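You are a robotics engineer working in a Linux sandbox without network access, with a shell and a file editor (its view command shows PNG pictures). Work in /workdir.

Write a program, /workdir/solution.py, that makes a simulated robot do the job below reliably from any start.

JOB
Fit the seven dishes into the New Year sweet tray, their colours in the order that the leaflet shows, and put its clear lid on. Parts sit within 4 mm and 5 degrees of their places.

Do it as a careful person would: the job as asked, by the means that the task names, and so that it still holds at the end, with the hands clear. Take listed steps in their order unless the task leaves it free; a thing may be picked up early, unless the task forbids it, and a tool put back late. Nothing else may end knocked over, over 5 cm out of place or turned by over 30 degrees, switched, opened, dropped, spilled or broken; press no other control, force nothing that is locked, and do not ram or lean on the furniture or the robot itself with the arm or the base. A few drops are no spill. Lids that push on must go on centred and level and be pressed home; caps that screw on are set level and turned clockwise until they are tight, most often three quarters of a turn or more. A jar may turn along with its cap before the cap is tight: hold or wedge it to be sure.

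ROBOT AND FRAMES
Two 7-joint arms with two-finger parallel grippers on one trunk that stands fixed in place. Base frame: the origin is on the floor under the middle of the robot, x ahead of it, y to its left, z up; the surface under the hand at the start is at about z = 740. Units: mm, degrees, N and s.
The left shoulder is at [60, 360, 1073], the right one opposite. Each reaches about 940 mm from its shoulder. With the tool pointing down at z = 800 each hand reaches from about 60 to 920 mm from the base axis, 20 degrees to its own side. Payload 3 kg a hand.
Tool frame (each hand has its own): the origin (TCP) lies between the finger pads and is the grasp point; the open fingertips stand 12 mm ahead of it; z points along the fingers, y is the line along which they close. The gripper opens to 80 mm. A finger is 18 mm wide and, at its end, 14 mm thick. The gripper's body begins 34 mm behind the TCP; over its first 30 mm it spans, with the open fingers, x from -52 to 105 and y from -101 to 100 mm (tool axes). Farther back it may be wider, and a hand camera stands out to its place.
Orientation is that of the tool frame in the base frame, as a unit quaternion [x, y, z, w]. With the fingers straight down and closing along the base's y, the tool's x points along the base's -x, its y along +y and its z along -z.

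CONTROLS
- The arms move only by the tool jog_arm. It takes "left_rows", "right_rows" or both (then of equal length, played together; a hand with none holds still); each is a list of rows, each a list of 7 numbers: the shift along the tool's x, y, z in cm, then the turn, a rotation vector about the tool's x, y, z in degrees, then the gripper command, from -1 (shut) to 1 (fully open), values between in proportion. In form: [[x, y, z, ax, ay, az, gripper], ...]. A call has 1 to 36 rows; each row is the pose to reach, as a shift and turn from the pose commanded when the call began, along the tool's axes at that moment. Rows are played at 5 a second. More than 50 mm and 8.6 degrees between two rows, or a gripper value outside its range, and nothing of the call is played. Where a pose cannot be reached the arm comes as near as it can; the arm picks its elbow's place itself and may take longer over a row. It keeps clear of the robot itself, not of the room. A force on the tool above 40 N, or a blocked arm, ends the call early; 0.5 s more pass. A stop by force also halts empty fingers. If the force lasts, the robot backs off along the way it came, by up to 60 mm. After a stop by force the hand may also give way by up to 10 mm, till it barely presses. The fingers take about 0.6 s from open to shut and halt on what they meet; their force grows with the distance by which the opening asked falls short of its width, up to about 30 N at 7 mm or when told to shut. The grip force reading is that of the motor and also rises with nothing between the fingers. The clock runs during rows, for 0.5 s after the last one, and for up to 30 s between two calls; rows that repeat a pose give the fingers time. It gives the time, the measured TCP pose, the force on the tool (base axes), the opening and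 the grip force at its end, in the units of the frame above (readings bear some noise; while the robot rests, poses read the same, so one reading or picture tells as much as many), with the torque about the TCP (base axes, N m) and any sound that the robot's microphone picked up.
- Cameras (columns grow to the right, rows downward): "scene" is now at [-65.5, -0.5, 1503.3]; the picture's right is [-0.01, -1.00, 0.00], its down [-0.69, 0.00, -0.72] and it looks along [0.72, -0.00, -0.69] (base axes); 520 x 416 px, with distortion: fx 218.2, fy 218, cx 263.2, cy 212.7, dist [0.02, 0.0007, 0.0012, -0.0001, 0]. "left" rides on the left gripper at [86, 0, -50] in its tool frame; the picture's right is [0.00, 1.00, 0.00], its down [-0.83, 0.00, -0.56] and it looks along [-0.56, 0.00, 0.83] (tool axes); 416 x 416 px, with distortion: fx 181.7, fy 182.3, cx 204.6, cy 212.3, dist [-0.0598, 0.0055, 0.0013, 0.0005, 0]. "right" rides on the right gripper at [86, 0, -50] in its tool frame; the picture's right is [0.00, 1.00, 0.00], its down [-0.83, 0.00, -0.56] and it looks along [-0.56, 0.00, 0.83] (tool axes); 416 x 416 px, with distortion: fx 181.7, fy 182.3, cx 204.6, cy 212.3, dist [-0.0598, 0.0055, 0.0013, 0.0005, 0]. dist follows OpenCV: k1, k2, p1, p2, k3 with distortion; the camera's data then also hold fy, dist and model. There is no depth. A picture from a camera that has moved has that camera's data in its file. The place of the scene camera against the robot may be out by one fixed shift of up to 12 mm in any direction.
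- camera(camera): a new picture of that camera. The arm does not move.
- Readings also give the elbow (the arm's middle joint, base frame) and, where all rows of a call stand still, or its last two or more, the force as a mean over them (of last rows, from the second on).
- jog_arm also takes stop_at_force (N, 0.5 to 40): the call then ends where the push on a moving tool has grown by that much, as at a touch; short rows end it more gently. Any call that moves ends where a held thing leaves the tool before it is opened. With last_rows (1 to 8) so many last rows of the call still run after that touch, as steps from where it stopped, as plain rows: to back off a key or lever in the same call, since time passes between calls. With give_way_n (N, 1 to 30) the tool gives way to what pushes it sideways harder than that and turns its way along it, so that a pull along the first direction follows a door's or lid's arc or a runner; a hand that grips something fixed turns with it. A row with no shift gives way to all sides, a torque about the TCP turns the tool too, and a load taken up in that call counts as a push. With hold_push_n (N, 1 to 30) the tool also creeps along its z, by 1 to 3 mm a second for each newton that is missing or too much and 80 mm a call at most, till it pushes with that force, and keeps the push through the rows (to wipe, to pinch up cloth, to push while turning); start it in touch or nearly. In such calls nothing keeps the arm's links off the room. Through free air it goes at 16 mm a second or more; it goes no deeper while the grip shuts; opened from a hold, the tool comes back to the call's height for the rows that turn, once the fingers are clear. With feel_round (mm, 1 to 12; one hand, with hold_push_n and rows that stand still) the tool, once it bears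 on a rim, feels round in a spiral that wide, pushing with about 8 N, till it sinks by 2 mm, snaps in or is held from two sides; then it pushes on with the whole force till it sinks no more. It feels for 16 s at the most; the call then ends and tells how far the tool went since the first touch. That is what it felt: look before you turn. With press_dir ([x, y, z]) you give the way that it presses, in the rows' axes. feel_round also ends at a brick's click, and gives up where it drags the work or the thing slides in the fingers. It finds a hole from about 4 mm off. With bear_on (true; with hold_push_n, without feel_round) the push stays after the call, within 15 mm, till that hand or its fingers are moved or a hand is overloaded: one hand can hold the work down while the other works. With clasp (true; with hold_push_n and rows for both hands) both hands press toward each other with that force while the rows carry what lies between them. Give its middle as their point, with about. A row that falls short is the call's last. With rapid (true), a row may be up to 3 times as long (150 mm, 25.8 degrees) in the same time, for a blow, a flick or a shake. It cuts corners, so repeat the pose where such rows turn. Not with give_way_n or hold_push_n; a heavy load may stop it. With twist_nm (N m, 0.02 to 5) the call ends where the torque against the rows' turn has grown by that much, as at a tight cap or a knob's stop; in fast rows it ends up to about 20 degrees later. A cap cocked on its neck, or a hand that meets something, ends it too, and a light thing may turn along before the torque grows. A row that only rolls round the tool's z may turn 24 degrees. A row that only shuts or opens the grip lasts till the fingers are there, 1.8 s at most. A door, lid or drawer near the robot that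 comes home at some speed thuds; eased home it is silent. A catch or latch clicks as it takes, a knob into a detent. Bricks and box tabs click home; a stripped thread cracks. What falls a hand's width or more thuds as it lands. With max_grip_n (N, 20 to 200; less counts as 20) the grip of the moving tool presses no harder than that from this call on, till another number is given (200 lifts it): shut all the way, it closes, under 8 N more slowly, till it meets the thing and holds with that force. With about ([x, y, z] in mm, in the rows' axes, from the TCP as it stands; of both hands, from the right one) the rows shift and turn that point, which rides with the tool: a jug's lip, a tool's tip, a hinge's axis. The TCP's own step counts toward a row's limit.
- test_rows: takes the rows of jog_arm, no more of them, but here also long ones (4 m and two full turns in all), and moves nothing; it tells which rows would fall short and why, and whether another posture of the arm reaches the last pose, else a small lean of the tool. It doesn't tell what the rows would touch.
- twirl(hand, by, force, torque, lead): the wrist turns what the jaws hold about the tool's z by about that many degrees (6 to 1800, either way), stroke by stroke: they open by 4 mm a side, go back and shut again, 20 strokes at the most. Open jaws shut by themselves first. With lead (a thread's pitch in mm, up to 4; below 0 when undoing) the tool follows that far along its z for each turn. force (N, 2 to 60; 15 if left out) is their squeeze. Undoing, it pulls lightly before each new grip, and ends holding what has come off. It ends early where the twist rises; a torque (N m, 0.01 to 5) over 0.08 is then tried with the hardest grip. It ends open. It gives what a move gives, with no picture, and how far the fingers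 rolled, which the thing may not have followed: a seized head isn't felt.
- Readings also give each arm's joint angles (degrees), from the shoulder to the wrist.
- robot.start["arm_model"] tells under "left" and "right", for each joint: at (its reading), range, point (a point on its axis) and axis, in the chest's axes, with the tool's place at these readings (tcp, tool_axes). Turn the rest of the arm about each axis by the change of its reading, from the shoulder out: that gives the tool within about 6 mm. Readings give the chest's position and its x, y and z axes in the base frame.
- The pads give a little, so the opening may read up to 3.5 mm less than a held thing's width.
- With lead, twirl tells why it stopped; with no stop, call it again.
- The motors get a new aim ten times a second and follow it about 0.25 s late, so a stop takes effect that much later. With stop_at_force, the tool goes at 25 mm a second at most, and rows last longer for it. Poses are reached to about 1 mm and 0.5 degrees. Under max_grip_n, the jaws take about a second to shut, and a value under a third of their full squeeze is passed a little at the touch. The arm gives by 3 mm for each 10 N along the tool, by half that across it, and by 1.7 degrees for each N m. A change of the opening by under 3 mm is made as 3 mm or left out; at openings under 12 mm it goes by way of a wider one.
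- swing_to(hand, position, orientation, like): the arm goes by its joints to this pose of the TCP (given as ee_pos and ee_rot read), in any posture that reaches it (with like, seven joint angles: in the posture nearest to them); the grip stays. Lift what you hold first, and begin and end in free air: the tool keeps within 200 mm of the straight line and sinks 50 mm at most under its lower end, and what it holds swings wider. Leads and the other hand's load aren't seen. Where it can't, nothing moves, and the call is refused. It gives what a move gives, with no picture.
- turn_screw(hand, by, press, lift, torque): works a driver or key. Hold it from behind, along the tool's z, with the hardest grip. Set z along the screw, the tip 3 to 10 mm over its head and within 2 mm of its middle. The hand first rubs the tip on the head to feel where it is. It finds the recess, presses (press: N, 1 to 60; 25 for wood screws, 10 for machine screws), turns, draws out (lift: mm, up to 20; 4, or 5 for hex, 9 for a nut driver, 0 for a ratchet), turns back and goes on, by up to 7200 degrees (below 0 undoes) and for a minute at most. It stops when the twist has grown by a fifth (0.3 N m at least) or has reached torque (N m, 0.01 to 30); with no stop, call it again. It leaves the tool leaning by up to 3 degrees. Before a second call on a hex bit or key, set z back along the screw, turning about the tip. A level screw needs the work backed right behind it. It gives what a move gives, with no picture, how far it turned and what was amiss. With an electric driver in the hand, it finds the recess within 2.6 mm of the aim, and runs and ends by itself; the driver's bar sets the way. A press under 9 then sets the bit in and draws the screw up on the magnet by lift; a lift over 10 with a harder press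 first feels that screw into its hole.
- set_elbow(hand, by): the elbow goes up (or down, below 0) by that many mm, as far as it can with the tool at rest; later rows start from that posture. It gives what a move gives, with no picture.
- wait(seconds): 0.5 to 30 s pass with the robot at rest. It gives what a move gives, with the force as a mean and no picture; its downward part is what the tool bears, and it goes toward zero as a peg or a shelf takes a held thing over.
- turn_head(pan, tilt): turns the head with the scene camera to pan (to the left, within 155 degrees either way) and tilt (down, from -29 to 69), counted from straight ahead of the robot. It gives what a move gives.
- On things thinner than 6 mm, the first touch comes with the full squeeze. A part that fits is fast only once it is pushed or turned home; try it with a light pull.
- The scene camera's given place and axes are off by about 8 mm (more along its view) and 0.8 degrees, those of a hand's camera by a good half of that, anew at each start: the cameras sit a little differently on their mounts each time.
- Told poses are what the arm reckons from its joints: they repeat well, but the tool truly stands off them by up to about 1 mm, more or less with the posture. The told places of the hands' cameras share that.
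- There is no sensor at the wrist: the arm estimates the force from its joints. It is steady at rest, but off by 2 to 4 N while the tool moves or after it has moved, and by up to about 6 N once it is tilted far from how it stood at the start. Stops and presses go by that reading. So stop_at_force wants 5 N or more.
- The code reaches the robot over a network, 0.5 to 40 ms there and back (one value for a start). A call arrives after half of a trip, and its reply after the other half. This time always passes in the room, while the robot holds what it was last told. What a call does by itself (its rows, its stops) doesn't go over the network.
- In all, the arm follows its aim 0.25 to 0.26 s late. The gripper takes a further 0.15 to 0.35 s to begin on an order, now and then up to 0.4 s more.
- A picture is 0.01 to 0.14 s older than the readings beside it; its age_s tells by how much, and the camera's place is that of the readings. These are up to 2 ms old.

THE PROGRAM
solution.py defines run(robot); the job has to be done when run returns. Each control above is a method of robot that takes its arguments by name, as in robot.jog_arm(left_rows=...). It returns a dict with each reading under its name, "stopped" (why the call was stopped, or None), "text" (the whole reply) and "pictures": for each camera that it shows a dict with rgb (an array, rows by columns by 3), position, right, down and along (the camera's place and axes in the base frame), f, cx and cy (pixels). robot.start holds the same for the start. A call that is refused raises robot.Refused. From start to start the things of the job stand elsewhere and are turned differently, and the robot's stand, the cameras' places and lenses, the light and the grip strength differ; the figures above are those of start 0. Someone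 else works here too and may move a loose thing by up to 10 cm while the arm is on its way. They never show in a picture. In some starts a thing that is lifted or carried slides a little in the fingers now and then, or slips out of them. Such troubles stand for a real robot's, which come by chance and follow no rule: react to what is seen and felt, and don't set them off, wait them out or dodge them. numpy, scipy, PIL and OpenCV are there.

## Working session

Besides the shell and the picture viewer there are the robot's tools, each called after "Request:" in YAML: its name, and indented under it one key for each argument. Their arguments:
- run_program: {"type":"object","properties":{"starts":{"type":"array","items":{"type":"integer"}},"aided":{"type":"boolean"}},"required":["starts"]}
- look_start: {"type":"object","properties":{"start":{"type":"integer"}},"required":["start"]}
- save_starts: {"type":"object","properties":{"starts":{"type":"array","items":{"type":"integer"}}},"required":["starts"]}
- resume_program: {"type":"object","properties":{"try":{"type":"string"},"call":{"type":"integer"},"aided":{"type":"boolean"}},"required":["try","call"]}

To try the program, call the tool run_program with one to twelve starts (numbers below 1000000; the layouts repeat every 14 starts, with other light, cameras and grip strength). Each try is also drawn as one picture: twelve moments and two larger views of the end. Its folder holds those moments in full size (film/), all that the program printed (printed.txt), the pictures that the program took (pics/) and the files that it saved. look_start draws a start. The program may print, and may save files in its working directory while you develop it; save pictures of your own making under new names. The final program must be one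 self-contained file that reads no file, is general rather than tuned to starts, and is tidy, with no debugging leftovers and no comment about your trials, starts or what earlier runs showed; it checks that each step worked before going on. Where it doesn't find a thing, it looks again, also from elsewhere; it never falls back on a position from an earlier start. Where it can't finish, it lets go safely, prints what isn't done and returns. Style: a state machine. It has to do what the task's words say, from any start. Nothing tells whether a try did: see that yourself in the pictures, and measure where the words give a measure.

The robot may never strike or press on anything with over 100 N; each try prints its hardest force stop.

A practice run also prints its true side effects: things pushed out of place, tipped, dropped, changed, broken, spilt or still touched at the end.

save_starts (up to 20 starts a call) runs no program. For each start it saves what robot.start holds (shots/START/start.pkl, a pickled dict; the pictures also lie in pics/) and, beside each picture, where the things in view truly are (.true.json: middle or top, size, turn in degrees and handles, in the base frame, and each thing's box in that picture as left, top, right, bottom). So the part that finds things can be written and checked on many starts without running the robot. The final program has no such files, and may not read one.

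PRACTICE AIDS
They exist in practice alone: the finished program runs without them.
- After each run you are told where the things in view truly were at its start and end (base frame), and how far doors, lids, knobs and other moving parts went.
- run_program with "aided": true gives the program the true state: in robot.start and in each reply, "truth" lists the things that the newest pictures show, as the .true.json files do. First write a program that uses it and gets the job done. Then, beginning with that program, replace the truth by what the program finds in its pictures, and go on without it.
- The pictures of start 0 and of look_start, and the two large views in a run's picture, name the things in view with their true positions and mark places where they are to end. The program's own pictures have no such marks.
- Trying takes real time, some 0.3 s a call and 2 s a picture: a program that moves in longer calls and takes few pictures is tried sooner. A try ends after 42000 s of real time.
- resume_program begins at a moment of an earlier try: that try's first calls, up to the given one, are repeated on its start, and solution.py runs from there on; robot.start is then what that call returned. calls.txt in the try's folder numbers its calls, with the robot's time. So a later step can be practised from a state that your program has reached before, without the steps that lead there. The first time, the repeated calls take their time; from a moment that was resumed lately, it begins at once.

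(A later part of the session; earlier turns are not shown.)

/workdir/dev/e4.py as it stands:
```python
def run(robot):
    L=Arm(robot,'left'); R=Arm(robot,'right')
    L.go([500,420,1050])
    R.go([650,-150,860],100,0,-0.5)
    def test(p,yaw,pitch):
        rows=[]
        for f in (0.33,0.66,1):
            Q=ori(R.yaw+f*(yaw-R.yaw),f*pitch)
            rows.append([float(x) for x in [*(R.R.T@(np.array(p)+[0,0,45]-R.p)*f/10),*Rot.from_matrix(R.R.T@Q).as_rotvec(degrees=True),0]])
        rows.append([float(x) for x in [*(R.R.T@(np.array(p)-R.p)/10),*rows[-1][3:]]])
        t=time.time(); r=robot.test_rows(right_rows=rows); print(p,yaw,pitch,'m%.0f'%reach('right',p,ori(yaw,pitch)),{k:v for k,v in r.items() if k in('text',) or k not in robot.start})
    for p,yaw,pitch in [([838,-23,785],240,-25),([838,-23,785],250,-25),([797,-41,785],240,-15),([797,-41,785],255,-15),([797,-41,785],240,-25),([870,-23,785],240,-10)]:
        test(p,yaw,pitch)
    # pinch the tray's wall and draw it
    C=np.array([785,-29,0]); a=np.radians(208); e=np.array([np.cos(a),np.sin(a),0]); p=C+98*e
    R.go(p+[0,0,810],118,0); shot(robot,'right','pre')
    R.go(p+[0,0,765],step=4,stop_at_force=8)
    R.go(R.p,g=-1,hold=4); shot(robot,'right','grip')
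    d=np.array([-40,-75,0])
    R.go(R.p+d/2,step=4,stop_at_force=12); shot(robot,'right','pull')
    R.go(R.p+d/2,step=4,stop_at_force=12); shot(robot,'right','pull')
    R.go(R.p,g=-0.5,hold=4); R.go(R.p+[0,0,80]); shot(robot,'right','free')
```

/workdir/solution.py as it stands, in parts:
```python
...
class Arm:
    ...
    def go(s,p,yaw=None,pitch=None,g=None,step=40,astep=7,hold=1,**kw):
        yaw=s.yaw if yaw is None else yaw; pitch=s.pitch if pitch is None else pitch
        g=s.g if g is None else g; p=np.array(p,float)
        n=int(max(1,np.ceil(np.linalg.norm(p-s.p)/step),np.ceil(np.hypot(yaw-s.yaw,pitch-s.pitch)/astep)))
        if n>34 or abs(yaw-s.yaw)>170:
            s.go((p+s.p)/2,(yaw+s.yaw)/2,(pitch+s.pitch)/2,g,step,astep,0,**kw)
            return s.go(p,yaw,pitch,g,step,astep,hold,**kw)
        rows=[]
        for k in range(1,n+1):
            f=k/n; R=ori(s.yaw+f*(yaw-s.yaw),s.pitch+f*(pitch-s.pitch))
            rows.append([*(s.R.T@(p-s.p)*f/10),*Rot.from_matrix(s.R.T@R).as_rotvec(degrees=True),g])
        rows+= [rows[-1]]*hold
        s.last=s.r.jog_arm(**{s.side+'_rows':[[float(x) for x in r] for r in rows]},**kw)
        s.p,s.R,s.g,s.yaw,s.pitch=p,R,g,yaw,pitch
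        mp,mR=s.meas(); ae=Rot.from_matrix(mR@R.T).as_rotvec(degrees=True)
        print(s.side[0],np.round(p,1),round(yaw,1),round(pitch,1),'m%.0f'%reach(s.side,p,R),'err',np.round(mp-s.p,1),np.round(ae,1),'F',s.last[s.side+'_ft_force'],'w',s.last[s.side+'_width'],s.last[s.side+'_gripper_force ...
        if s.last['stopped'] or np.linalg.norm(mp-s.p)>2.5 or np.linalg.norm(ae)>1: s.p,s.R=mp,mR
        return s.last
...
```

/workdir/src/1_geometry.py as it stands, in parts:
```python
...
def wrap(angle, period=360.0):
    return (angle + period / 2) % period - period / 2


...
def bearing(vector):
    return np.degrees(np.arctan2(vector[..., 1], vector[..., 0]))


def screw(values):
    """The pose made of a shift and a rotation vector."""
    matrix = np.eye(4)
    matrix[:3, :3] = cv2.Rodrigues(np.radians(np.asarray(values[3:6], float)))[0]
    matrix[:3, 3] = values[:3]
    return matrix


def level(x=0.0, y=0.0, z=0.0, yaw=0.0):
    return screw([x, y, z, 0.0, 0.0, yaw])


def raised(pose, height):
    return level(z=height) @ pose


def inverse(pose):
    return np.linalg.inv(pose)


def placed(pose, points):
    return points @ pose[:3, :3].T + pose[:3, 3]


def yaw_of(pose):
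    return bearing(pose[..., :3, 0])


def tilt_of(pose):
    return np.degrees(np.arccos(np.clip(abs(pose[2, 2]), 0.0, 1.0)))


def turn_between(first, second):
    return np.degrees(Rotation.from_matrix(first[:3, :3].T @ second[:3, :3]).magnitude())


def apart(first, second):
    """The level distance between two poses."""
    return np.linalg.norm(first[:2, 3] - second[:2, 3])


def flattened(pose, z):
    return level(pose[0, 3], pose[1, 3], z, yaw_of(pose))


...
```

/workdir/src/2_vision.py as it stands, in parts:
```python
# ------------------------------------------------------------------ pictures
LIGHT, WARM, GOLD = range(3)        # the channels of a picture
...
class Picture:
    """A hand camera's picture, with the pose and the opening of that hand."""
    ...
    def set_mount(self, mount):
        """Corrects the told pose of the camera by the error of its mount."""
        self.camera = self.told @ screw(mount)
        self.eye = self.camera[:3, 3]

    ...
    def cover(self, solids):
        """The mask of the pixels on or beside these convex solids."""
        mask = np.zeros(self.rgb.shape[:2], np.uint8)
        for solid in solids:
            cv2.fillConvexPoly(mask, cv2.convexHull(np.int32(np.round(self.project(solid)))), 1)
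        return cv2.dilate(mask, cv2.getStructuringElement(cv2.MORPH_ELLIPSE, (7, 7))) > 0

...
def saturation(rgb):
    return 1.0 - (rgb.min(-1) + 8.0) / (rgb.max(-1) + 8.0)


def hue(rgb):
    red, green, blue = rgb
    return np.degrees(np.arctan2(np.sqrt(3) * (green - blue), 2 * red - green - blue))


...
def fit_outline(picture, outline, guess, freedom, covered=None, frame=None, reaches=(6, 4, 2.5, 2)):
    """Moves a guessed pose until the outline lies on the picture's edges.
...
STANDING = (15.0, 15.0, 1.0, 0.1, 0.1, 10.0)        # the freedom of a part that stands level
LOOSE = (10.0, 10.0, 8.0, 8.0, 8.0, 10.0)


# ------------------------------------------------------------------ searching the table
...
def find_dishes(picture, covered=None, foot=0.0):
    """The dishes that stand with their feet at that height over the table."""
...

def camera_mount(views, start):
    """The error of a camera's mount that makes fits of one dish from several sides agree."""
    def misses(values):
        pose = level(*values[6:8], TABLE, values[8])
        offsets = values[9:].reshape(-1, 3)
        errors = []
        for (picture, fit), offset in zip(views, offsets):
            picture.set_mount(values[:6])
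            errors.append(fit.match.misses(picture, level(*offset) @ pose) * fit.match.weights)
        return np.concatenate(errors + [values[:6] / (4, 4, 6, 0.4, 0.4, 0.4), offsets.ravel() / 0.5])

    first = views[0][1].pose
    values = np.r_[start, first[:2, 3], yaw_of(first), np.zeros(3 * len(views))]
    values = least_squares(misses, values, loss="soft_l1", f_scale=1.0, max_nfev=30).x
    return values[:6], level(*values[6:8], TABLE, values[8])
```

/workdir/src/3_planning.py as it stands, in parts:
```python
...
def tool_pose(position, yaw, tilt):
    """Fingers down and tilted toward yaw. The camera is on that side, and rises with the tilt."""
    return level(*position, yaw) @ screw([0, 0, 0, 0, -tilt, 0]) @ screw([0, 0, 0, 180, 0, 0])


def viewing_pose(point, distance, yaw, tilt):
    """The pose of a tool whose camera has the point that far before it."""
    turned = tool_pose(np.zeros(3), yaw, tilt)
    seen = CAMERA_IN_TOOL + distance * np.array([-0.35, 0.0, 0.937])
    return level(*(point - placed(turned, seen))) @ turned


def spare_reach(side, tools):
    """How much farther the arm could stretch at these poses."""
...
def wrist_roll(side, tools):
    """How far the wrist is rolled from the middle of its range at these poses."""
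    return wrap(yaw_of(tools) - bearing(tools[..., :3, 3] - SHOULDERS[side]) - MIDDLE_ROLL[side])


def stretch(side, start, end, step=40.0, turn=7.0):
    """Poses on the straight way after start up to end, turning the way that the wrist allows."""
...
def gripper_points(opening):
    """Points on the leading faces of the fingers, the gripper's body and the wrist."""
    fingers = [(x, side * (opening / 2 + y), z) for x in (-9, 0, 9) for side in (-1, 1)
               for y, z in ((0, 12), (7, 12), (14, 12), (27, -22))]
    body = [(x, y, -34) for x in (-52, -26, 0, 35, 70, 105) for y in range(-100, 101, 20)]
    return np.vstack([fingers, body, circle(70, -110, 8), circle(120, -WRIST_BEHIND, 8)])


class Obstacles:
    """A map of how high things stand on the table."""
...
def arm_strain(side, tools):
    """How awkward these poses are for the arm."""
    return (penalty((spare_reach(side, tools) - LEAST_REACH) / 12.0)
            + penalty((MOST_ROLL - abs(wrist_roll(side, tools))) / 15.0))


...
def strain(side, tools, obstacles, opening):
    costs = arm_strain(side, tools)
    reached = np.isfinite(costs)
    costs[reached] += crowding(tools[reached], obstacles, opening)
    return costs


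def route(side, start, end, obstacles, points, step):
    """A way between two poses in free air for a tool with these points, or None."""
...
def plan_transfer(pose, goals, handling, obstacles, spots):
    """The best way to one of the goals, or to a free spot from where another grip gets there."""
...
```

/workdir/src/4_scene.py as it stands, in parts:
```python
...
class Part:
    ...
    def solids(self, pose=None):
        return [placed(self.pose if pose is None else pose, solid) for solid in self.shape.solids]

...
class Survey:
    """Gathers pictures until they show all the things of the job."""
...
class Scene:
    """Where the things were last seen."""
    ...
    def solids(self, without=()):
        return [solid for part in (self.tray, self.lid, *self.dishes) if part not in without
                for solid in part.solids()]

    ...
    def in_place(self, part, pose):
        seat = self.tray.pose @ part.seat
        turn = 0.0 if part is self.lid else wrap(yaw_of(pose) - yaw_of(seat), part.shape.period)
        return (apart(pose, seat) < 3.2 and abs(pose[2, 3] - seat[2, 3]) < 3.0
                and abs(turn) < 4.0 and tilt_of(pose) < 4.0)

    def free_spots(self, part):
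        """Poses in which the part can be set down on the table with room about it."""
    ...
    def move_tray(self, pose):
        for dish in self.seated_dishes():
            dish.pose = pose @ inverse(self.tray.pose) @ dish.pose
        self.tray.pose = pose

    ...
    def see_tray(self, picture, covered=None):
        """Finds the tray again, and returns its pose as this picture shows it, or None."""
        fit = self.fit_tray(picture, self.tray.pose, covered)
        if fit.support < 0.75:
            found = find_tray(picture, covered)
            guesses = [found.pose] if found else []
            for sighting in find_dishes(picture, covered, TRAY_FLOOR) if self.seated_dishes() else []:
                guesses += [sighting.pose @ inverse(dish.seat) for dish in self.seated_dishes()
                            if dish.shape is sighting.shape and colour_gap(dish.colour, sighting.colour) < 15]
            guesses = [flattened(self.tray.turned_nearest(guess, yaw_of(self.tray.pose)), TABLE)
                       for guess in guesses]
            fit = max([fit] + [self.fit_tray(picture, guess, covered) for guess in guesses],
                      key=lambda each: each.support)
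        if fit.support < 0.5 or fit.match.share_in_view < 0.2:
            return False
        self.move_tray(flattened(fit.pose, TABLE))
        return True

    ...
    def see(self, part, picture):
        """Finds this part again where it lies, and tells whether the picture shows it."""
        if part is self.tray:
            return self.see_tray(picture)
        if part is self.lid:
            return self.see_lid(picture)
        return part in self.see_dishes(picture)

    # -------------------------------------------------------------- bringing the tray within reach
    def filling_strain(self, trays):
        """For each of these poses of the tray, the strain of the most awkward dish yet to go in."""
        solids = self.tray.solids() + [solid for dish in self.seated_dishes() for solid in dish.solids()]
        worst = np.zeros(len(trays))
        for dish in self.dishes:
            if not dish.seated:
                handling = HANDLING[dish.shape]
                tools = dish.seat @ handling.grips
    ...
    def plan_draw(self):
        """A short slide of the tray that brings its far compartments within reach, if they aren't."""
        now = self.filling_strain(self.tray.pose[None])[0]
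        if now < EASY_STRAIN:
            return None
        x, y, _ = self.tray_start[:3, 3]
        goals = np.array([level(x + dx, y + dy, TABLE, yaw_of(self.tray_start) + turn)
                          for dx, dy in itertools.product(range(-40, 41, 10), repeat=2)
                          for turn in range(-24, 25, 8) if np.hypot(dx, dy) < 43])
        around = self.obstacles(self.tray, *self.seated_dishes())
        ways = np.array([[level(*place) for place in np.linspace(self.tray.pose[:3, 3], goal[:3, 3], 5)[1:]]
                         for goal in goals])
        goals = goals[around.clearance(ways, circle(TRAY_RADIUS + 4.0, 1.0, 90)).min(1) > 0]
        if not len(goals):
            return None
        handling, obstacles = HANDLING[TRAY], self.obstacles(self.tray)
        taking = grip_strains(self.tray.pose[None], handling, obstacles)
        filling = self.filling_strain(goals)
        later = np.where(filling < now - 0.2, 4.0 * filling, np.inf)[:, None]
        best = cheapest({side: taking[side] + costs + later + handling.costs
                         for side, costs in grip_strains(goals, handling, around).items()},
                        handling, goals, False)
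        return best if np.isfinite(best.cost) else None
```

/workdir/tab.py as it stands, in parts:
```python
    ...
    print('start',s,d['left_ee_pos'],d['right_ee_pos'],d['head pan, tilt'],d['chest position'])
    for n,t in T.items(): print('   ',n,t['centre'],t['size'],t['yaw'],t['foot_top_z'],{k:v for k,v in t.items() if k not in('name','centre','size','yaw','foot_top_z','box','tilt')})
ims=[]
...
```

```bash
cd /workdir; python - <<'E'
s=open('src/4_scene.py').read()
s=s.replace("for turn in range(-24, 25, 8) if np.hypot(dx, dy) < 43])","for turn in range(-20, 21, 5) if np.hypot(dx, dy) < 43])")
s=s.replace("""        later = np.where(filling < now - 0.2, 4.0 * filling, np.inf)[:, None]
""","""        turning = abs(wrap(yaw_of(goals) - yaw_of(self.tray.pose))) / 50.0
        later = np.where(filling < now - 0.2, 4.0 * filling + turning, np.inf)[:, None]
""")
s=s.replace('''"""Finds the tray again, and returns its pose as this picture shows it, or None."""''','''"""Finds the tray again, and tells whether the picture shows it."""''')
open('src/4_scene.py','w').write(s)
E
cat > src/5_hand.py <<'E'
# ------------------------------------------------------------------ the hands
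FULLY_OPEN = 80.0
ROWS_A_CALL = 20
TOUCH_FORCE = 6.0
TRAVEL_STEP, CARRY_STEP, NEARING_STEP, TOUCH_STEP = 40.0, 25.0, 4.0, 1.0     # mm a row


class Hand:
    """One arm with its gripper and its camera."""

    def __init__(self, robot, side):
        self.robot, self.side = robot, side
        self.mount, self.calibrated = np.zeros(6), False
        self.asked = FULLY_OPEN
        self._read(robot.start)

    def _read(self, reply):
        self.pose = level(*reply[f"{self.side}_ee_pos"])
        self.pose[:3, :3] = Rotation.from_quat(reply[f"{self.side}_ee_rot"]).as_matrix()
        self.opening = reply[f"{self.side}_width"]

    def _jog(self, poses, **options):
        steps = inverse(self.pose) @ poses
        turns = Rotation.from_matrix(steps[:, :3, :3]).as_rotvec(degrees=True)
        command = np.full(len(steps), 2.0 * self.asked / FULLY_OPEN - 1.0)
        rows = np.column_stack([steps[:, :3, 3] / 10.0, turns, command]).tolist()
        reply = self.robot.jog_arm(**{f"{self.side}_rows": rows}, **options)
        self._read(reply)
        return not reply["stopped"]

    def at(self, pose, distance=5.0, turn=1.5):
        return (np.linalg.norm(self.pose[:3, 3] - pose[:3, 3]) < distance
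                and turn_between(self.pose, pose) < turn)

    def follow(self, poses, **options):
        """Goes through these poses, and tells whether the tool came to the last without a stop."""
        for first in range(0, len(poses), ROWS_A_CALL):
            piece = poses[first:first + ROWS_A_CALL]
            if not self._jog(np.vstack([piece, piece[-1:]]), **options) or not self.at(piece[-1]):
                return False
        return True

    def move(self, pose, step, **options):
        return self.follow(stretch(self.side, self.pose, pose, step), **options)

    def feel_to(self, pose, step):
        """Goes straight to the pose, but stops at a touch."""
        return self.move(pose, step, stop_at_force=TOUCH_FORCE)

    def press_down(self, force):
        down = self.pose[:3, :3].T @ -UP
        self._jog(np.array([self.pose] * 15), hold_push_n=force, press_dir=down.tolist())

    def set_fingers(self, opening):
        self.asked = opening
        self._jog(np.array([self.pose] * 4))

    def picture(self):
        data = self.robot.camera(camera=self.side)["pictures"][self.side]
        return Picture(data, self.pose, self.opening, self.mount)
E
cat > src/6_job.py <<'E'
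# ------------------------------------------------------------------ the job
RESTING = {"left": tool_pose((480.0, 450.0, 1020.0), 180.0, 0.0),
           "right": tool_pose((480.0, -450.0, 1020.0), 180.0, 0.0)}
VIEWPOINTS = [(side, tool_pose((x, y, z), 180.0 + yaw, tilt)) for side, x, y, z, yaw, tilt in (
    ("left", 700, 300, 980, 0, 10), ("left", 760, 180, 980, 0, 0),
    ("right", 700, -300, 980, 0, 10), ("right", 740, -80, 980, 0, 10), ("right", 780, -80, 980, 0, -20),
    ("right", 780, -360, 930, 0, 0), ("right", 620, -150, 930, 0, 10), ("right", 780, -220, 950, 20, -20),
    ("left", 620, 120, 930, 0, 10), ("left", 790, 280, 930, 0, -10), ("left", 770, 90, 960, 0, -20),
    ("left", 640, 380, 950, -90, 10), ("right", 640, -400, 950, 90, 10))]
FIRST_VIEWS = 5
CALIBRATION_VIEWS = ((210.0, 50.0, 10.0), (170.0, 135.0, 20.0), (150.0, -45.0, 10.0), (140.0, -125.0, 10.0))
SAFE_HEIGHT = TABLE + 100.0
MOST_TRIES, MOST_LOOKS = 12, 5
PRESS_FORCE = 25.0


class Failure(Exception):
    """The job can't go on."""


class Job:
    """The state machine. Each state is a method that returns the next state, or None at the end."""

    def __init__(self, robot):
        self.hands = {side: Hand(robot, side) for side in SHOULDERS}
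        self.hand = self.scene = self.part = self.transfer = None
        self.holding = False
        self.looks = 0

    def run(self):
        state = self.survey
        while state is not None:
            try:
                state = state()
            except self.troubles as trouble:
                print(f"Stopped: {trouble}.")
                state = self.give_up if state != self.give_up else None

    # -------------------------------------------------------------- moving about
    def obstacles(self, *without):
        return self.scene.obstacles(*without) if self.scene else Obstacles([])

    def use(self, side):
        """Makes this the working hand, once the other one is out of the way."""
        if self.hand is not self.hands[side]:
            self.hand = self.hands["left" if side == "right" else "right"]
            self.rest()
            self.hand = self.hands[side]

    def rest(self):
        if not self.travel(RESTING[self.hand.side]):
            raise Failure(f"the {self.hand.side} hand can't get out of the way")

    def travel(self, pose, opening=None):
        """Takes the empty hand to a pose in free air, and tells whether it got there."""
        hand = self.hand
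        for _ in range(2):
            if hand.pose[2, 3] < SAFE_HEIGHT - 5.0:
                hand.move(raised(hand.pose, SAFE_HEIGHT - hand.pose[2, 3]), CARRY_STEP)
            hand.asked = opening or hand.asked
            way = route(hand.side, hand.pose, pose, self.obstacles(), gripper_points(hand.asked), TRAVEL_STEP)
            if way is not None and hand.follow(way):
                return True
        return False

    def view(self, point, distance):
        """A picture of a point on the table from above, by the hand that gets there best, or None."""
        poses = np.array([viewing_pose(point, distance, yaw, tilt)
                          for yaw in range(0, 360, 20) for tilt in (0, 10, 20, 30)])
        costs = {side: strain(side, poses, self.obstacles(), FULLY_OPEN) + 0.3 * (side != self.hand.side)
                 for side in SHOULDERS}
        side = min(costs, key=lambda each: costs[each].min())
        if np.isinf(costs[side].min()):
            return None
        self.use(side)
        return self.hand.picture() if self.travel(poses[costs[side].argmin()], FULLY_OPEN) else None

    # -------------------------------------------------------------- states: getting to know the scene
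    def survey(self):
        survey, missing = Survey(), "anything"
        for count, (side, pose) in enumerate(VIEWPOINTS, 1):
            self.use(side)
            if self.travel(pose, FULLY_OPEN):
                survey.add(self.hand.picture())
            if count >= FIRST_VIEWS:
                self.scene, missing = survey.scene()
                if self.scene:
                    return self.choose
        raise Failure(f"can't find {missing}")

    def calibrate(self):
        """Finds how the working hand's camera sits on its mount, from views all round a dish."""
        hand, shoulder = self.hand, SHOULDERS[self.hand.side]
        loose = [dish for dish in self.scene.dishes if not dish.seated]
        for dish in sorted(loose, key=lambda each: np.linalg.norm(each.pose[:3, 3] - shoulder))[:4]:
            middle = dish.pose[:3, 3] + UP * DISH_HEIGHT
            facing = bearing(middle - shoulder) + MIDDLE_ROLL[hand.side]
            calibration = Calibration(dish.shape, dish.pose, hand.mount)
            for distance, roll, tilt in CALIBRATION_VIEWS:
                pose = viewing_pose(middle, distance, facing + roll * np.sign(-MIDDLE_ROLL[hand.side]), tilt)
                if self.travel(raised(pose, max(0.0, SAFE_HEIGHT - pose[2, 3])), FULLY_OPEN):
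                    calibration.add(hand.picture())
            if calibration.agrees():
                hand.mount, hand.calibrated = calibration.mount, True
                return self.choose
        raise Failure(f"can't calibrate the {hand.side} camera")

    def search(self):
        """Looks for the part from above where it was last seen, and then all over the table."""
        self.hand.set_fingers(FULLY_OPEN)
        for distance in (200.0, 270.0):
            picture = self.view(self.part.pose[:3, 3] + UP * DISH_HEIGHT, distance)
            if picture and self.scene.find(self.part, picture):
                return self.choose
        for side, pose in sorted(VIEWPOINTS, key=lambda each: each[0] != self.hand.side):
            self.use(side)
            if self.travel(pose, FULLY_OPEN) and self.scene.find(self.part, self.hand.picture()):
                return self.choose
        raise Failure(f"can't find {self.part.name}")

    # -------------------------------------------------------------- states: taking a part
    def choose(self):
        """Plans the next move, in the order of the leaflet's steps."""
        scene = self.scene
        waiting = [part for part in scene.dishes + [scene.lid] if not part.seated]
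        if not waiting:
            return self.finish
        self.part, self.transfer = scene.tray, scene.plan_draw()
        if self.transfer is None:
            self.part = part = waiting[0]
            self.transfer = plan_transfer(part.pose, scene.places(part), HANDLING[part.shape],
                                          scene.obstacles(part), scene.free_spots(part))
        if self.transfer is None:
            raise Failure(f"no grip takes {self.part.name} to its place")
        self.part.tries += 1
        if self.part.tries > MOST_TRIES:
            raise Failure(f"too many tries with {self.part.name}")
        self.use(self.transfer.side)
        return self.approach if self.hand.calibrated else self.calibrate

    def approach(self):
        """Looks at the part from just above the grip."""
        part, handling, expected = self.part, HANDLING[self.part.shape], self.part.pose
        if not self.travel(raised(expected @ self.transfer.grip, LOOK_HEIGHT), handling.opening):
            return self.choose
        if not self.scene.see(part, self.hand.picture()):
            return self.search
        tool = (part.pose @ self.transfer.grip)[None]
        possible = np.isfinite(strain(self.hand.side, tool, self.scene.obstacles(part), handling.opening)[0])
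        unmoved = apart(part.pose, expected) < 12.0 and turn_between(part.pose, expected) < 8.0
        return self.grip if possible and unmoved else self.choose

    def grip(self):
        hand, target = self.hand, self.part.pose @ self.transfer.grip
        hand.move(raised(target, 30.0), CARRY_STEP)
        hand.feel_to(target, NEARING_STEP)
        if not hand.at(target, 2.5):
            return self.choose
        hand.set_fingers(0.0)
        self.holding = True
        if not self.still_held():
            return self.let_go
        return self.draw if self.part is self.scene.tray else self.lift

    def still_held(self):
        least, most = HANDLING[self.part.shape].widths
        return least < self.hand.opening < most

    def follow_load(self):
        """Notes where the hand has taken the part."""
        pose = self.hand.pose @ inverse(self.transfer.grip)
        if self.part is self.scene.tray:
            self.scene.move_tray(flattened(pose, TABLE))
        else:
            self.part.pose = pose

    def draw(self):
        """Slides the tray over the table."""
        self.hand.move(self.transfer.goal @ self.transfer.grip, NEARING_STEP / 2, stop_at_force=20.0)
        self.follow_load()
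        return self.let_go

    def lift(self):
        self.hand.move(raised(self.hand.pose, max(20.0, TABLE + CARRY_HEIGHT - self.part.pose[2, 3])), 12.0)
        self.looks = 0
        return self.carry

    # -------------------------------------------------------------- states: putting it in its place
    def carry(self):
        """Takes the part to just above its goal."""
        hand, part, transfer = self.hand, self.part, self.transfer
        if self.still_held():
            above = flattened(transfer.goal, TABLE + CARRY_HEIGHT) @ transfer.grip
            points = np.vstack([gripper_points(0.0), placed(inverse(transfer.grip), part.shape.solids[0])])
            way = route(hand.side, hand.pose, above, self.scene.obstacles(part), points, CARRY_STEP)
            if way is not None:
                hand.follow(way)
        self.follow_load()
        if not self.still_held():
            return self.let_go
        return self.align

    def align(self):
        """Sees in one picture how the part hangs in the fingers and where the tray stands."""
        hand, part, transfer = self.hand, self.part, self.transfer
        self.looks += 1
        if self.looks > MOST_LOOKS:
            return self.put_aside
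        picture = hand.picture()
        held = fit_held(picture, part.shape, part.pose)
        if held is not None:
            part.pose, transfer.grip = held, inverse(held) @ hand.pose
        if transfer.final:
            if not self.scene.see_tray(picture, picture.cover(part.solids()) if part is not self.scene.lid else None):
                return self.put_aside
            places = self.scene.places(part)
            transfer.goal = places[abs(wrap(yaw_of(places) - yaw_of(transfer.goal))).argmin()]
        if np.isinf(arm_strain(hand.side, transfer.goal @ transfer.grip)):
            return self.put_aside
        above = flattened(transfer.goal, TABLE + CARRY_HEIGHT) @ transfer.grip
        return self.lower if hand.at(above, 4.0, 3.0) else self.carry

    def lower(self):
        """Sets the part down by feel, and checks by the height of the touch that it went home."""
        hand, transfer = self.hand, self.transfer
        home = transfer.goal @ transfer.grip
        hand.move(raised(home, hand.pose[2, 3] - home[2, 3]), NEARING_STEP)
        if hand.feel_to(raised(home, 18.0 if transfer.final else 6.0), NEARING_STEP):
            hand.feel_to(raised(home, -2.0), TOUCH_STEP)
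        if self.part is self.scene.lid and transfer.final and hand.pose[2, 3] < home[2, 3] + 10.0:
            hand.press_down(PRESS_FORCE)
        self.follow_load()
        if self.still_held() and hand.pose[2, 3] > home[2, 3] + 2.5:
            hand.move(raised(hand.pose, TABLE + CARRY_HEIGHT - self.part.pose[2, 3]), 12.0)
            return self.carry
        return self.let_go

    def put_aside(self):
        """Takes the part to a free spot on the table, where the hand can grip it anew."""
        hand, part, transfer = self.hand, self.part, self.transfer
        if self.looks > 3 * MOST_LOOKS:
            raise Failure(f"can't set {part.name} down")
        spots = self.scene.free_spots(part)
        costs = (strain(hand.side, spots @ transfer.grip, self.scene.obstacles(part), HANDLING[part.shape].opening)
                 + np.linalg.norm(spots[:, :2, 3] - part.pose[:2, 3], axis=1) / 200.0)
        transfer.goal, transfer.final = spots[costs.argmin()], False
        self.looks = 0
        return self.carry

    def let_go(self):
        hand = self.hand
        hand.set_fingers(HANDLING[self.part.shape].opening)
        self.holding = False
        hand.move(raised(hand.pose, 20.0), NEARING_STEP)
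        hand.move(raised(hand.pose, LOOK_HEIGHT - 20.0), CARRY_STEP)
        return self.check

    def check(self):
        """Looks where the part has come to lie."""
        return self.choose if self.scene.find(self.part, self.hand.picture()) else self.search

    # -------------------------------------------------------------- states: the end
    def finish(self):
        self.rest()
        print("The seven dishes sit in the tray in the leaflet's order, and the lid is on.")

    def give_up(self):
        """Tells what isn't done, sets down what is held and takes the hand away."""
        waiting = [part.name for part in self.scene.dishes + [self.scene.lid]
                   if not part.seated] if self.scene else ["the seven dishes", "the lid"]
        print(f"Not in place: {', '.join(waiting)}.")
        if self.holding:
            self.hand.feel_to(raised(self.hand.pose, TABLE - self.part.pose[2, 3] - 2.0), 2 * TOUCH_STEP)
            self.let_go()
        self.rest()


def run(robot):
    Job.troubles = (Failure, robot.Refused)
    Job(robot).run()
E
python - <<'E'
s=open('/workdir/src/2_vision.py').read()
a=s.index('def camera_mount(')
s=s[:a]+'''def fit_held(picture, shape, guess):
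    """The pose of a part between the fingers, where it may have slid or swung; or None."""
    def fit_from(x, z, swing):
        start = picture.tool @ screw([x, 0, z, 0, swing, 0]) @ inverse(picture.tool) @ guess
        return fit_outline(picture, shape.outline, start, HELD, frame=picture.tool)

    fit = fit_from(0, 0, 0)
    if fit.support < 0.8:
        fit = max([fit] + [fit_from(*slip) for slip in itertools.product((-6, 0, 6), (0, 5), range(-24, 25, 8))],
                  key=lambda each: each.support)
    return fit.pose if fit.support > 0.55 else None


class Calibration:
    """Finds the error of a camera's mount that makes views of one dish from all sides agree."""

    def __init__(self, shape, pose, mount):
        self.shape, self.pose, self.mount = shape, pose, mount
        self.pictures = []

    def _fit(self, picture):
        picture.set_mount(self.mount)
        return max((fit_outline(picture, self.shape.outline, raised(self.pose, rise), (6, 6, 6, 0.5, 0.5, 3))
                    for rise in (0, -6, 6)), key=lambda fit: fit.support)

    def add(self, picture):
        picture.set_mount(self.mount)
        if not self.pictures:
            near = [each.pose for each in find_dishes(picture)
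                    if each.shape is self.shape and apart(each.pose, self.pose) < 25.0]
            self.pose = flattened(near[0], TABLE) if near else self.pose
        if self._fit(picture).support > 0.7:
            self.pictures.append(picture)
            self._adjust()

    def _adjust(self):
        matches = [self._fit(picture).match for picture in self.pictures]

        def misses(values):
            pose, offsets = level(*values[6:8], TABLE, values[8]), values[9:].reshape(-1, 3)
            errors = [values[:6] / (4, 4, 6, 0.4, 0.4, 0.4), offsets.ravel() / 0.5]
            for picture, match, offset in zip(self.pictures, matches, offsets):
                picture.set_mount(values[:6])
                errors.append(match.misses(picture, level(*offset) @ pose) * match.weights)
            return np.concatenate(errors)

        values = np.r_[self.mount, self.pose[:2, 3], yaw_of(self.pose), np.zeros(3 * len(matches))]
        values = least_squares(misses, values, loss="soft_l1", x_scale="jac", max_nfev=25).x
        self.mount, self.pose = values[:6], level(*values[6:8], TABLE, values[8])

    def agrees(self):
        """Whether all the views show the dish at one place."""
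        return len(self.pictures) >= 4 and all(
            np.linalg.norm(self._fit(picture).pose[:3, 3] - self.pose[:3, 3]) < 1.5 for picture in self.pictures)
'''
s=s.replace("LOOSE = (10.0, 10.0, 8.0, 8.0, 8.0, 10.0)\n","LOOSE = (10.0, 10.0, 8.0, 8.0, 8.0, 10.0)\nHELD = (4.0, 1.0, 4.0, 2.0, 6.0, 2.0)               # along and about the tool's axes\n")
open('/workdir/src/2_vision.py','w').write(s)

s=open('/workdir/src/4_scene.py').read()
s=s.replace('''    # -------------------------------------------------------------- bringing the tray''','''    def find(self, part, picture):
        """Finds a part that was let go or lost, and notes whether it sits in its place."""
        if part is self.tray:
            return self.see_tray(picture)
        fit = fit_outline(picture, part.shape.outline, part.pose, (3, 3, 2, 2, 2, 3))
        if fit.support > 0.7 and apart(fit.pose, self.tray.pose) < TRAY_RADIUS:
            part.pose = fit.pose
            if not self.see_tray(picture, picture.cover(part.solids()) if part is not self.lid else None):
                return False
            part.seated = self.in_place(part, fit.pose)
            return True
        return self.see(part, picture)

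    # -------------------------------------------------------------- bringing the tray''')
open('/workdir/src/4_scene.py','w').write(s)
E
cat > dev/trace.py <<'E'


# ================= development trace (not part of the final program)
import pickle as _pk, time as _tm
_LOG=[]; _TR={}; _J=[None]
np.set_printoptions(suppress=True,linewidth=220,precision=1)
def _f(P): return '(%.1f %.1f %.1f y%.1f t%.1f)'%(*P[:3,3],yaw_of(P),tilt_of(P))
def _truth(P):
    if not _TR: return ''
    n,t=min(_TR.items(),key=lambda kv:np.linalg.norm(np.array(kv[1]['centre'][:2])-P[:2,3])+0.5*abs(kv[1]['foot_top_z'][0]-P[2,3]))
    return ' TRUE %s %s y%s t%s z%s'%(n.split()[-2][:4] if ' ' in n else n,t['centre'][:2],t['yaw'],t['tilt'],t['foot_top_z'][0])
class _Robot:
    def __init__(s,r): s.r=r; s.start=r.start; s.Refused=r.Refused; s.n=0
    def jog_arm(s,**kw):
        r=s.r.jog_arm(**kw); s.n+=1; side='left' if 'left_rows' in kw else 'right'; s.last=r
        if r['stopped'] or 'stop_at_force' in kw or 'hold_push_n' in kw or 'short' in r['text']:
            print('     #%d jog'%s.n,len(kw[side+'_rows']),r[side+'_ee_pos'],'F',r[side+'_ft_force'],'w',r[side+'_width'],r['stopped'] or '', r['text'][:200].replace('\n',' ') if 'short' in r['text'] else '')
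        return r
    def camera(s,**kw):
        r=s.r.camera(**kw); s.n+=1
        for t in r.get('truth',[]) or []: _TR[t['name']]=t
        return r
_pic=Hand.picture
def _picture(s):
    data=s.robot.camera(camera=s.side)['pictures'][s.side]; j=_J[0]
    _LOG.append(dict(n=s.robot.n,state=j.now,side=s.side,data=data,tool=s.pose,opening=s.opening,mount=s.mount,truth=dict(_TR),
        part=j.part and j.part.name,poses=j.scene and {p.name:(p.pose,p.seated,p.seat,p.colour) for p in j.scene.dishes+[j.scene.tray,j.scene.lid]},leaflet=j.scene and j.scene.leaflet))
    return Picture(data,s.pose,s.opening,s.mount)
Hand.picture=_picture
def _wrap(name):
    f=getattr(Job,name)
    def g(s):
        s.now=name; t0=_tm.process_time(); nxt=f(s); r=s.hands['left'].robot; x=''
        if name=='survey': x='\n'+'\n'.join('   %s %s %s%s'%(p.name,_f(p.pose),'' if p.colour is None else 'h%.0f s%.2f'%(hue(p.colour),saturation(p.colour)),_truth(p.pose)) for p in s.scene.dishes+[s.scene.tray,s.scene.lid])
        elif name=='calibrate': x=str(s.hand.mount.round(2).tolist())
        elif name=='choose' and s.transfer and nxt.__name__!='finish':
            t=s.transfer; x='%s %s %s tilt %.0f m%.0f/%.0f roll %.0f/%.0f cost %.1f goal %s'%(s.part.name,t.side,'final' if t.final else 'STAGE',tilt_of(t.grip),spare_reach(t.side,s.part.pose@t.grip),spare_reach(t.side,t.goal@t.grip),wrist_roll(t.side,s.part.pose@t.grip),wrist_roll(t.side,t.goal@t.grip),t.cost,_f(t.goal))
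        elif name in('approach','check','search','align','lower'):
            x=_f(s.part.pose)+(_truth(s.part.pose) if name!='lower' else '')
            if name in('check','align') and s.part.seat is not None and s.transfer.final: x+=' tray'+_f(s.scene.tray.pose)+_truth(s.scene.tray.pose)+' rel'+_f(inverse(s.scene.tray.pose@s.part.seat)@s.part.pose)+(' SEATED' if s.part.seated else '')
        elif name in('grip','carry'): x='w%.1f'%s.hand.opening
        if name not in('lift','let_go'): print('#%d %s>%s'%(r.n,name,nxt and nxt.__name__),x,'[%.1fs]'%(_tm.process_time()-t0) if _tm.process_time()-t0>3 else '')
        return nxt
    g.__name__=name; setattr(Job,name,g)
for _n in 'survey calibrate search choose approach grip draw lift carry align lower put_aside let_go check finish give_up'.split(): _wrap(_n)
_fh=fit_held
def fit_held(p,shape,guess):
    P=_fh(p,shape,guess)
    if P is None: print('     held: NOT SEEN')
    else:
        D=inverse(p.tool)@P@inverse(guess)@p.tool; print('     held: slip',D[:3,3],Rotation.from_matrix(D[:3,:3]).as_rotvec(degrees=True),'sup %.2f'%fit_outline(p,shape.outline,P,HELD,frame=p.tool).support)
    return P
_ft=Scene.fit_tray
def _fit_tray(s,*a):
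    f=_ft(s,*a)
    if f.support<0.8: print('     tray sup %.2f view %.2f n%d'%(f.support,f.match.share_in_view,len(f.match.points)),_f(f.pose))
    return f
Scene.fit_tray=_fit_tray
_init=Job.__init__
def _ini(s,r): _init(s,r); _J[0]=s
Job.__init__=_ini
_run=run
def run(robot):
    try: _run(_Robot(robot))
    finally: _pk.dump(_LOG,open('log.pkl','wb'))
E
cat > build.sh <<'E'
#!/bin/sh
cd /workdir
python - "$1" <<'P'
import glob,sys
s='\n\n\n'.join(open(f).read().strip('\n') for f in sorted(glob.glob('src/*.py')))+'\n'
if sys.argv[1]=='dev': s+=open('dev/trace.py').read()
open('solution.py','w').write(s); compile(s,'s','exec')
P
E
chmod +x build.sh; ./build.sh dev; wc -l solution.py
```

```text
1525 solution.py
```

Request:
run_program:
  starts: [0]
  aided: true

```text
start 0: the program ran to its end; ended at 200 s after 129 calls; force stops 0; side effects: none; picture: runs/011_start0/film.png
truly, at the start (base frame, mm): lacquer sweet tray middle [785.0, -29.0, 751.0], turned -92.0 degrees; melon seed dish middle [666.0, 147.0, 756.0], turned -104.0 degrees; candied ginger dish middle [899.0, 265.0, 756.0], turned 88.0 degrees; sweet potato dish middle [593.0, -174.0, 756.0], turned -159.0 degrees; candied kumquat dish middle [808.0, 147.0, 756.0], turned -89.0 degrees; winter melon dish middle [784.0, 314.0, 756.0], turned 117.0 degrees; candied coconut dish middle [605.0, -40.0, 756.0], turned 22.0 degrees; tamarind dish middle [604.0, -345.0, 756.0], turned -65.0 degrees; clear tray lid middle [820.0, -381.0, 773.0], turned -110.0 degrees
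truly, at the end (base frame, mm): lacquer sweet tray middle [752.0, -41.0, 751.0], turned -73.0 degrees; melon seed dish middle [663.0, 60.0, 766.0], turned -113.0 degrees; candied ginger dish middle [899.0, 265.0, 756.0], turned 88.0 degrees; sweet potato dish middle [593.0, -174.0, 756.0], turned -159.0 degrees; candied kumquat dish middle [808.0, 147.0, 756.0], turned -89.0 degrees; winter melon dish middle [784.0, 314.0, 756.0], turned 117.0 degrees; candied coconut dish middle [605.0, -40.0, 756.0], turned 22.0 degrees; tamarind dish middle [753.0, -41.0, 765.0], turned -13.0 degrees; clear tray lid middle [820.0, -381.0, 773.0], turned -110.0 degrees
rch>choose (662.1 61.8 740.0 y-111.2 t0.0) TRUE seed [663.0, 60.0] y-113.0 t22 z730.0 
#92 choose>approach the right dish right final tilt 15 m115/107 roll 62/117 cost 0.3 goal (771.2 -104.0 749.0 y-73.1 t0.0) 
#94 approach>search (662.1 61.8 740.0 y-111.2 t0.0) TRUE seed [663.0, 60.0] y-113.0 t22 z730.0 
#97 search>choose (665.1 58.7 740.0 y-110.4 t0.0) TRUE seed [663.0, 60.0] y-113.0 t22 z730.0 
#97 choose>approach the right dish right final tilt 15 m115/107 roll 63/117 cost 0.3 goal (771.2 -104.0 749.0 y-73.1 t0.0) 
#99 approach>search (665.1 58.7 740.0 y-110.4 t0.0) TRUE seed [663.0, 60.0] y-113.0 t22 z730.0 
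#102 search>choose (662.1 62.1 740.0 y-110.8 t0.0) TRUE seed [663.0, 60.0] y-113.0 t22 z730.0 
#102 choose>approach the right dish right final tilt 15 m115/107 roll 62/117 cost 0.3 goal (771.2 -104.0 749.0 y-73.1 t0.0) 
#104 approach>search (662.1 62.1 740.0 y-110.8 t0.0) TRUE seed [663.0, 60.0] y-113.0 t22 z730.0 
#107 search>choose (661.8 62.0 740.0 y-111.9 t0.0) TRUE seed [663.0, 60.0] y-113.0 t22 z730.0 
#107 choose>approach the right dish right final tilt 15 m115/107 roll 61/117 cost 0.3 goal (771.2 -104.0 749.0 y-73.1 t0.0) 
#109 approach>search (661.8 62.0 740.0 y-111.9 t0.0) TRUE seed [663.0, 60.0] y-113.0 t22 z730.0 
#112 search>choose (661.6 61.4 740.0 y-111.9 t0.0) TRUE seed [663.0, 60.0] y-113.0 t22 z730.0 
#112 choose>approach the right dish right final tilt 15 m115/107 roll 61/117 cost 0.3 goal (771.2 -104.0 749.0 y-73.1 t0.0) 
#114 approach>search (661.6 61.4 740.0 y-111.9 t0.0) TRUE seed [663.0, 60.0] y-113.0 t22 z730.0 
#117 search>choose (664.9 58.9 740.0 y-110.4 t0.0) TRUE seed [663.0, 60.0] y-113.0 t22 z730.0 
#117 choose>approach the right dish right final tilt 15 m115/107 roll 63/117 cost 0.3 goal (771.2 -104.0 749.0 y-73.1 t0.0) 
#119 approach>search (664.9 58.9 740.0 y-110.4 t0.0) TRUE seed [663.0, 60.0] y-113.0 t22 z730.0 
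#122 search>choose (661.5 62.0 740.0 y-110.4 t0.0) TRUE seed [663.0, 60.0] y-113.0 t22 z730.0 
#122 choose>approach the right dish right final tilt 15 m116/107 roll 63/117 cost 0.3 goal (771.2 -104.0 749.0 y-73.1 t0.0) 
#124 approach>search (661.5 62.0 740.0 y-110.4 t0.0) TRUE seed [663.0, 60.0] y-113.0 t22 z730.0 
#127 search>choose (661.8 61.4 740.0 y-112.0 t0.0) TRUE seed [663.0, 60.0] y-113.0 t22 z730.0 
Stopped: too many tries with the right dish.
Not in place: the right dish, the far right dish, the far left dish, the left dish, the near left dish, the near right dish, the lid.
#129 give_up>None
```

```bash
cd /workdir; head -70 runs/011_start0/printed.txt; sed -n 55,66p runs/011_start0/calls.txt | cut -c1-200
```

```text
#12 survey>choose 
   the middle dish (601.9 -346.4 740.0 y54.5 t0.0) h21 s0.42 TRUE tama [604.0, -345.0] y-65.0 t0 z740.0
   the right dish (671.8 145.7 740.0 y-105.1 t0.0) h3 s0.57 TRUE seed [666.0, 147.0] y-104.0 t0 z740.0
   the far right dish (897.3 259.9 740.0 y87.1 t0.0) h44 s0.53 TRUE ging [899.0, 265.0] y88.0 t0 z740.0
   the far left dish (591.9 -173.8 740.0 y-159.8 t0.0) h-63 s0.35 TRUE pota [593.0, -174.0] y-159.0 t0 z740.0
   the left dish (812.9 144.4 740.0 y-89.8 t0.0) h28 s0.67 TRUE kumq [808.0, 147.0] y-89.0 t0 z740.0
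   the near left dish (790.9 310.2 740.0 y116.0 t0.0) h98 s0.42 TRUE melo [784.0, 314.0] y117.0 t0 z740.0
   the near right dish (603.3 -40.6 740.0 y21.4 t0.0) h-14 s0.32 TRUE coco [605.0, -40.0] y22.0 t0 z740.0
   the tray (784.2 -30.6 740.0 y-92.7 t0.0)  TRUE swee [785.0, -29.0] y-92.0 t0 z740.0
   the lid (823.5 -384.6 740.0 y0.0 t0.0)  TRUE tray [820.0, -381.0] y-110.0 t0 z740.0 [10.4s]
#12 choose>calibrate the tray right STAGE tilt 10 m102/138 roll 38/61 cost 2.5 goal (754.2 -40.6 740.0 y-72.7 t0.0) 
#21 calibrate>choose [-0.13, -0.7, 7.12, 0.12, -0.03, 0.01] 
#21 choose>approach the tray right STAGE tilt 10 m102/138 roll 38/61 cost 2.5 goal (754.2 -40.6 740.0 y-72.7 t0.0) 
#24 approach>grip (785.5 -30.7 740.0 y-92.9 t0.0) TRUE swee [785.0, -29.0] y-92.0 t0 z740.0 
     #26 jog 9 [697.5, -74.0, 765.9] F [0.2, 0.4, 1.1] w 24.1  
#27 grip>draw w6.1 
     #28 jog 21 [685.7, -111.0, 766.2] F [-0.5, 2.8, 1.5] w 6.1  
#28 draw>let_go  
#32 check>choose (752.9 -42.1 740.0 y-73.6 t0.0) TRUE swee [752.0, -41.0] y-73.0 t0 z740.0 
#32 choose>approach the middle dish right final tilt 15 m309/83 roll 90/57 cost 0.2 goal (752.9 -42.1 749.0 y46.4 t0.0) 
#34 approach>grip (603.7 -346.5 740.0 y54.5 t0.0) TRUE tama [604.0, -345.0] y-65.0 t0 z740.0 
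     #36 jog 9 [585.1, -367.4, 775.8] F [0.0, 0.7, 2.5] w 20.1  
#37 grip>lift w2.2 
     #39 jog 15 [639.2, -255.6, 825.7] F [-0.4, -0.9, 1.1] w 0.0 stopped in row 6 (right hand): the held thing left the tool; the commanded pose is now the measured one 
#39 carry>let_go w0.0 
#43 check>choose (619.9 -289.8 740.0 y34.1 t0.0) TRUE tama [620.0, -289.0] y-26.0 t0 z740.0 tray(752.9 -42.1 740.0 y-73.6 t0.0) TRUE swee [752.0, -41.0] y-73.0 t0 z740.0 rel(200.1 -197.5 -9.0 y107.7 t0.0) 
#43 choose>approach the middle dish right final tilt 15 m279/83 roll 63/57 cost 0.2 goal (752.9 -42.1 749.0 y46.4 t0.0) 
#45 approach>grip (620.3 -289.9 740.0 y33.9 t0.0) TRUE tama [620.0, -289.0] y-26.0 t0 z740.0 
     #47 jog 9 [595.3, -303.8, 776.2] F [-1.2, 0.7, 1.6] w 19.9  
#48 grip>lift w2.2 
#50 carry>align w2.2 
     held: slip [-0.3  0.3 -0.6] [-0.3 -1.4 -0. ] sup 0.90
     tray sup 0.73 view 0.76 n188 (752.5 -42.5 741.0 y-73.1 t0.1)
     tray sup 0.74 view 0.76 n188 (752.5 -42.5 740.9 y-73.1 t0.1)
#51 align>lower (751.3 -40.7 790.6 y46.3 t1.2) TRUE tama [751.0, -40.0] y-14.0 t0 z790.0 tray(752.5 -42.5 740.0 y-73.1 t0.0) TRUE swee [752.0, -41.0] y-73.0 t0 z740.0 rel(-2.1 -0.6 41.6 y119.4 t1.2) 
     #53 jog 7 [731.0, -60.7, 802.8] F [0.2, 0.9, 0.9] w 2.2  
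     #54 jog 21 [732.1, -60.9, 785.5] F [0.1, 0.2, 2.1] w 2.2 stopped in row 21 (right hand): the force on the tool changed by as much as was asked; the commanded pose now lies on the row's line, as far along as the tool got 
#54 lower>let_go (752.8 -42.4 749.6 y47.1 t0.1) 
#58 check>choose (753.0 -42.8 750.0 y47.0 t0.3) TRUE tama [753.0, -41.0] y-13.0 t0 z749.0 tray(752.6 -42.7 740.0 y-73.1 t0.0) TRUE swee [752.0, -41.0] y-73.0 t0 z740.0 rel(0.2 0.3 1.0 y120.1 t0.3) SEATED 
#58 choose>approach the right dish right final tilt 15 m59/107 roll 64/117 cost 0.3 goal (771.2 -104.0 749.0 y-73.1 t0.0) 
#60 approach>grip (666.2 145.9 740.0 y-104.5 t0.0) TRUE seed [666.0, 147.0] y-104.0 t0 z740.0 
     #62 jog 9 [645.6, 124.1, 776.3] F [-0.1, 0.5, 2.9] w 20.2  
#63 grip>lift w2.5 
     #65 jog 13 [707.3, -6.9, 825.9] F [0.2, 1.2, 1.2] w 0.0 stopped in row 7 (right hand): the held thing left the tool; the commanded pose is now the measured one 
#65 carry>let_go w0.0 
#69 check>search (720.9 20.4 789.6 y-88.3 t0.3) TRUE tama [753.0, -41.0] y-13.0 t0 z749.0 tray(752.6 -42.7 740.0 y-73.1 t0.0) TRUE swee [752.0, -41.0] y-73.0 t0 z740.0 rel(-133.6 -12.0 40.6 y-15.2 t0.3) 
#72 search>choose (659.8 62.7 740.0 y-109.9 t0.0) TRUE seed [663.0, 60.0] y-113.0 t22 z730.0 
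#72 choose>approach the right dish right final tilt 15 m118/107 roll 63/117 cost 0.3 goal (771.2 -104.0 749.0 y-73.1 t0.0) 
#74 approach>search (659.8 62.7 740.0 y-109.9 t0.0) TRUE seed [663.0, 60.0] y-113.0 t22 z730.0 
#77 search>choose (664.8 59.4 740.0 y-110.0 t0.0) TRUE seed [663.0, 60.0] y-113.0 t22 z730.0 
#77 choose>approach the right dish right final tilt 15 m116/107 roll 64/117 cost 0.3 goal (771.2 -104.0 749.0 y-73.1 t0.0) 
#79 approach>search (664.8 59.4 740.0 y-110.0 t0.0) TRUE seed [663.0, 60.0] y-113.0 t22 z730.0 
#82 search>choose (661.8 61.9 740.0 y-110.6 t0.0) TRUE seed [663.0, 60.0] y-113.0 t22 z730.0 
#82 choose>approach the right dish right final tilt 15 m116/107 roll 63/117 cost 0.3 goal (771.2 -104.0 749.0 y-73.1 t0.0) 
#84 approach>search (661.8 61.9 740.0 y-110.6 t0.0) TRUE seed [663.0, 60.0] y-113.0 t22 z730.0 
#87 search>choose (661.7 61.6 740.0 y-111.9 t0.0) TRUE seed [663.0, 60.0] y-113.0 t22 z730.0 
#87 choose>approach the right dish right final tilt 15 m115/107 roll 61/117 cost 0.3 goal (771.2 -104.0 749.0 y-73.1 t0.0) 
#89 approach>search (661.7 61.6 740.0 y-111.9 t0.0) TRUE seed [663.0, 60.0] y-113.0 t22 z730.0 
#92 search>choose (662.1 61.8 740.0 y-111.2 t0.0) TRUE seed [663.0, 60.0] y-113.0 t22 z730.0 
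#92 choose>approach the right dish right final tilt 15 m115/107 roll 62/117 cost 0.3 goal (771.2 -104.0 749.0 y-73.1 t0.0) 
#94 approach>search (662.1 61.8 740.0 y-111.2 t0.0) TRUE seed [663.0, 60.0] y-113.0 t22 z730.0 
#97 search>choose (665.1 58.7 740.0 y-110.4 t0.0) TRUE seed [663.0, 60.0] y-113.0 t22 z730.0 
#97 choose>approach the right dish right final tilt 15 m115/107 roll 63/117 cost 0.3 goal (771.2 -104.0 749.0 y-73.1 t0.0) 
#99 approach>search (665.1 58.7 740.0 y-110.4 t0.0) TRUE seed [663.0, 60.0] y-113.0 t22 z730.0 
#102 search>choose (662.1 62.1 740.0 y-110.8 t0.0) TRUE seed [663.0, 60.0] y-113.0 t22 z730.0 
#102 choose>approach the right dish right final tilt 15 m115/107 roll 62/117 cost 0.3 goal (771.2 -104.0 749.0 y-73.1 t0.0) 
#104 approach>search (662.1 62.1 740.0 y-110.8 t0.0) TRUE seed [663.0, 60.0] y-113.0 t22 z730.0 
#107 search>choose (661.8 62.0 740.0 y-111.9 t0.0) TRUE seed [663.0, 60.0] y-113.0 t22 z730.0 
#107 choose>approach the right dish right final tilt 15 m115/107 roll 61/117 cost 0.3 goal (771.2 -104.0 749.0 y-73.1 t0.0) 
#109 approach>search (661.8 62.0 740.0 y-111.9 t0.0) TRUE seed [663.0, 60.0] y-113.0 t22 z730.0 
55 101.8 s jog_arm
56 103.7 s jog_arm
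57 105.1 s jog_arm
58 105.1 s camera
59 107.2 s jog_arm
60 107.2 s camera
61 108.8 s jog_arm
62 111.2 s jog_arm
63 112.9 s jog_arm
64 114.6 s jog_arm
65 116.4 s jog_arm
66 118.3 s jog_arm
```

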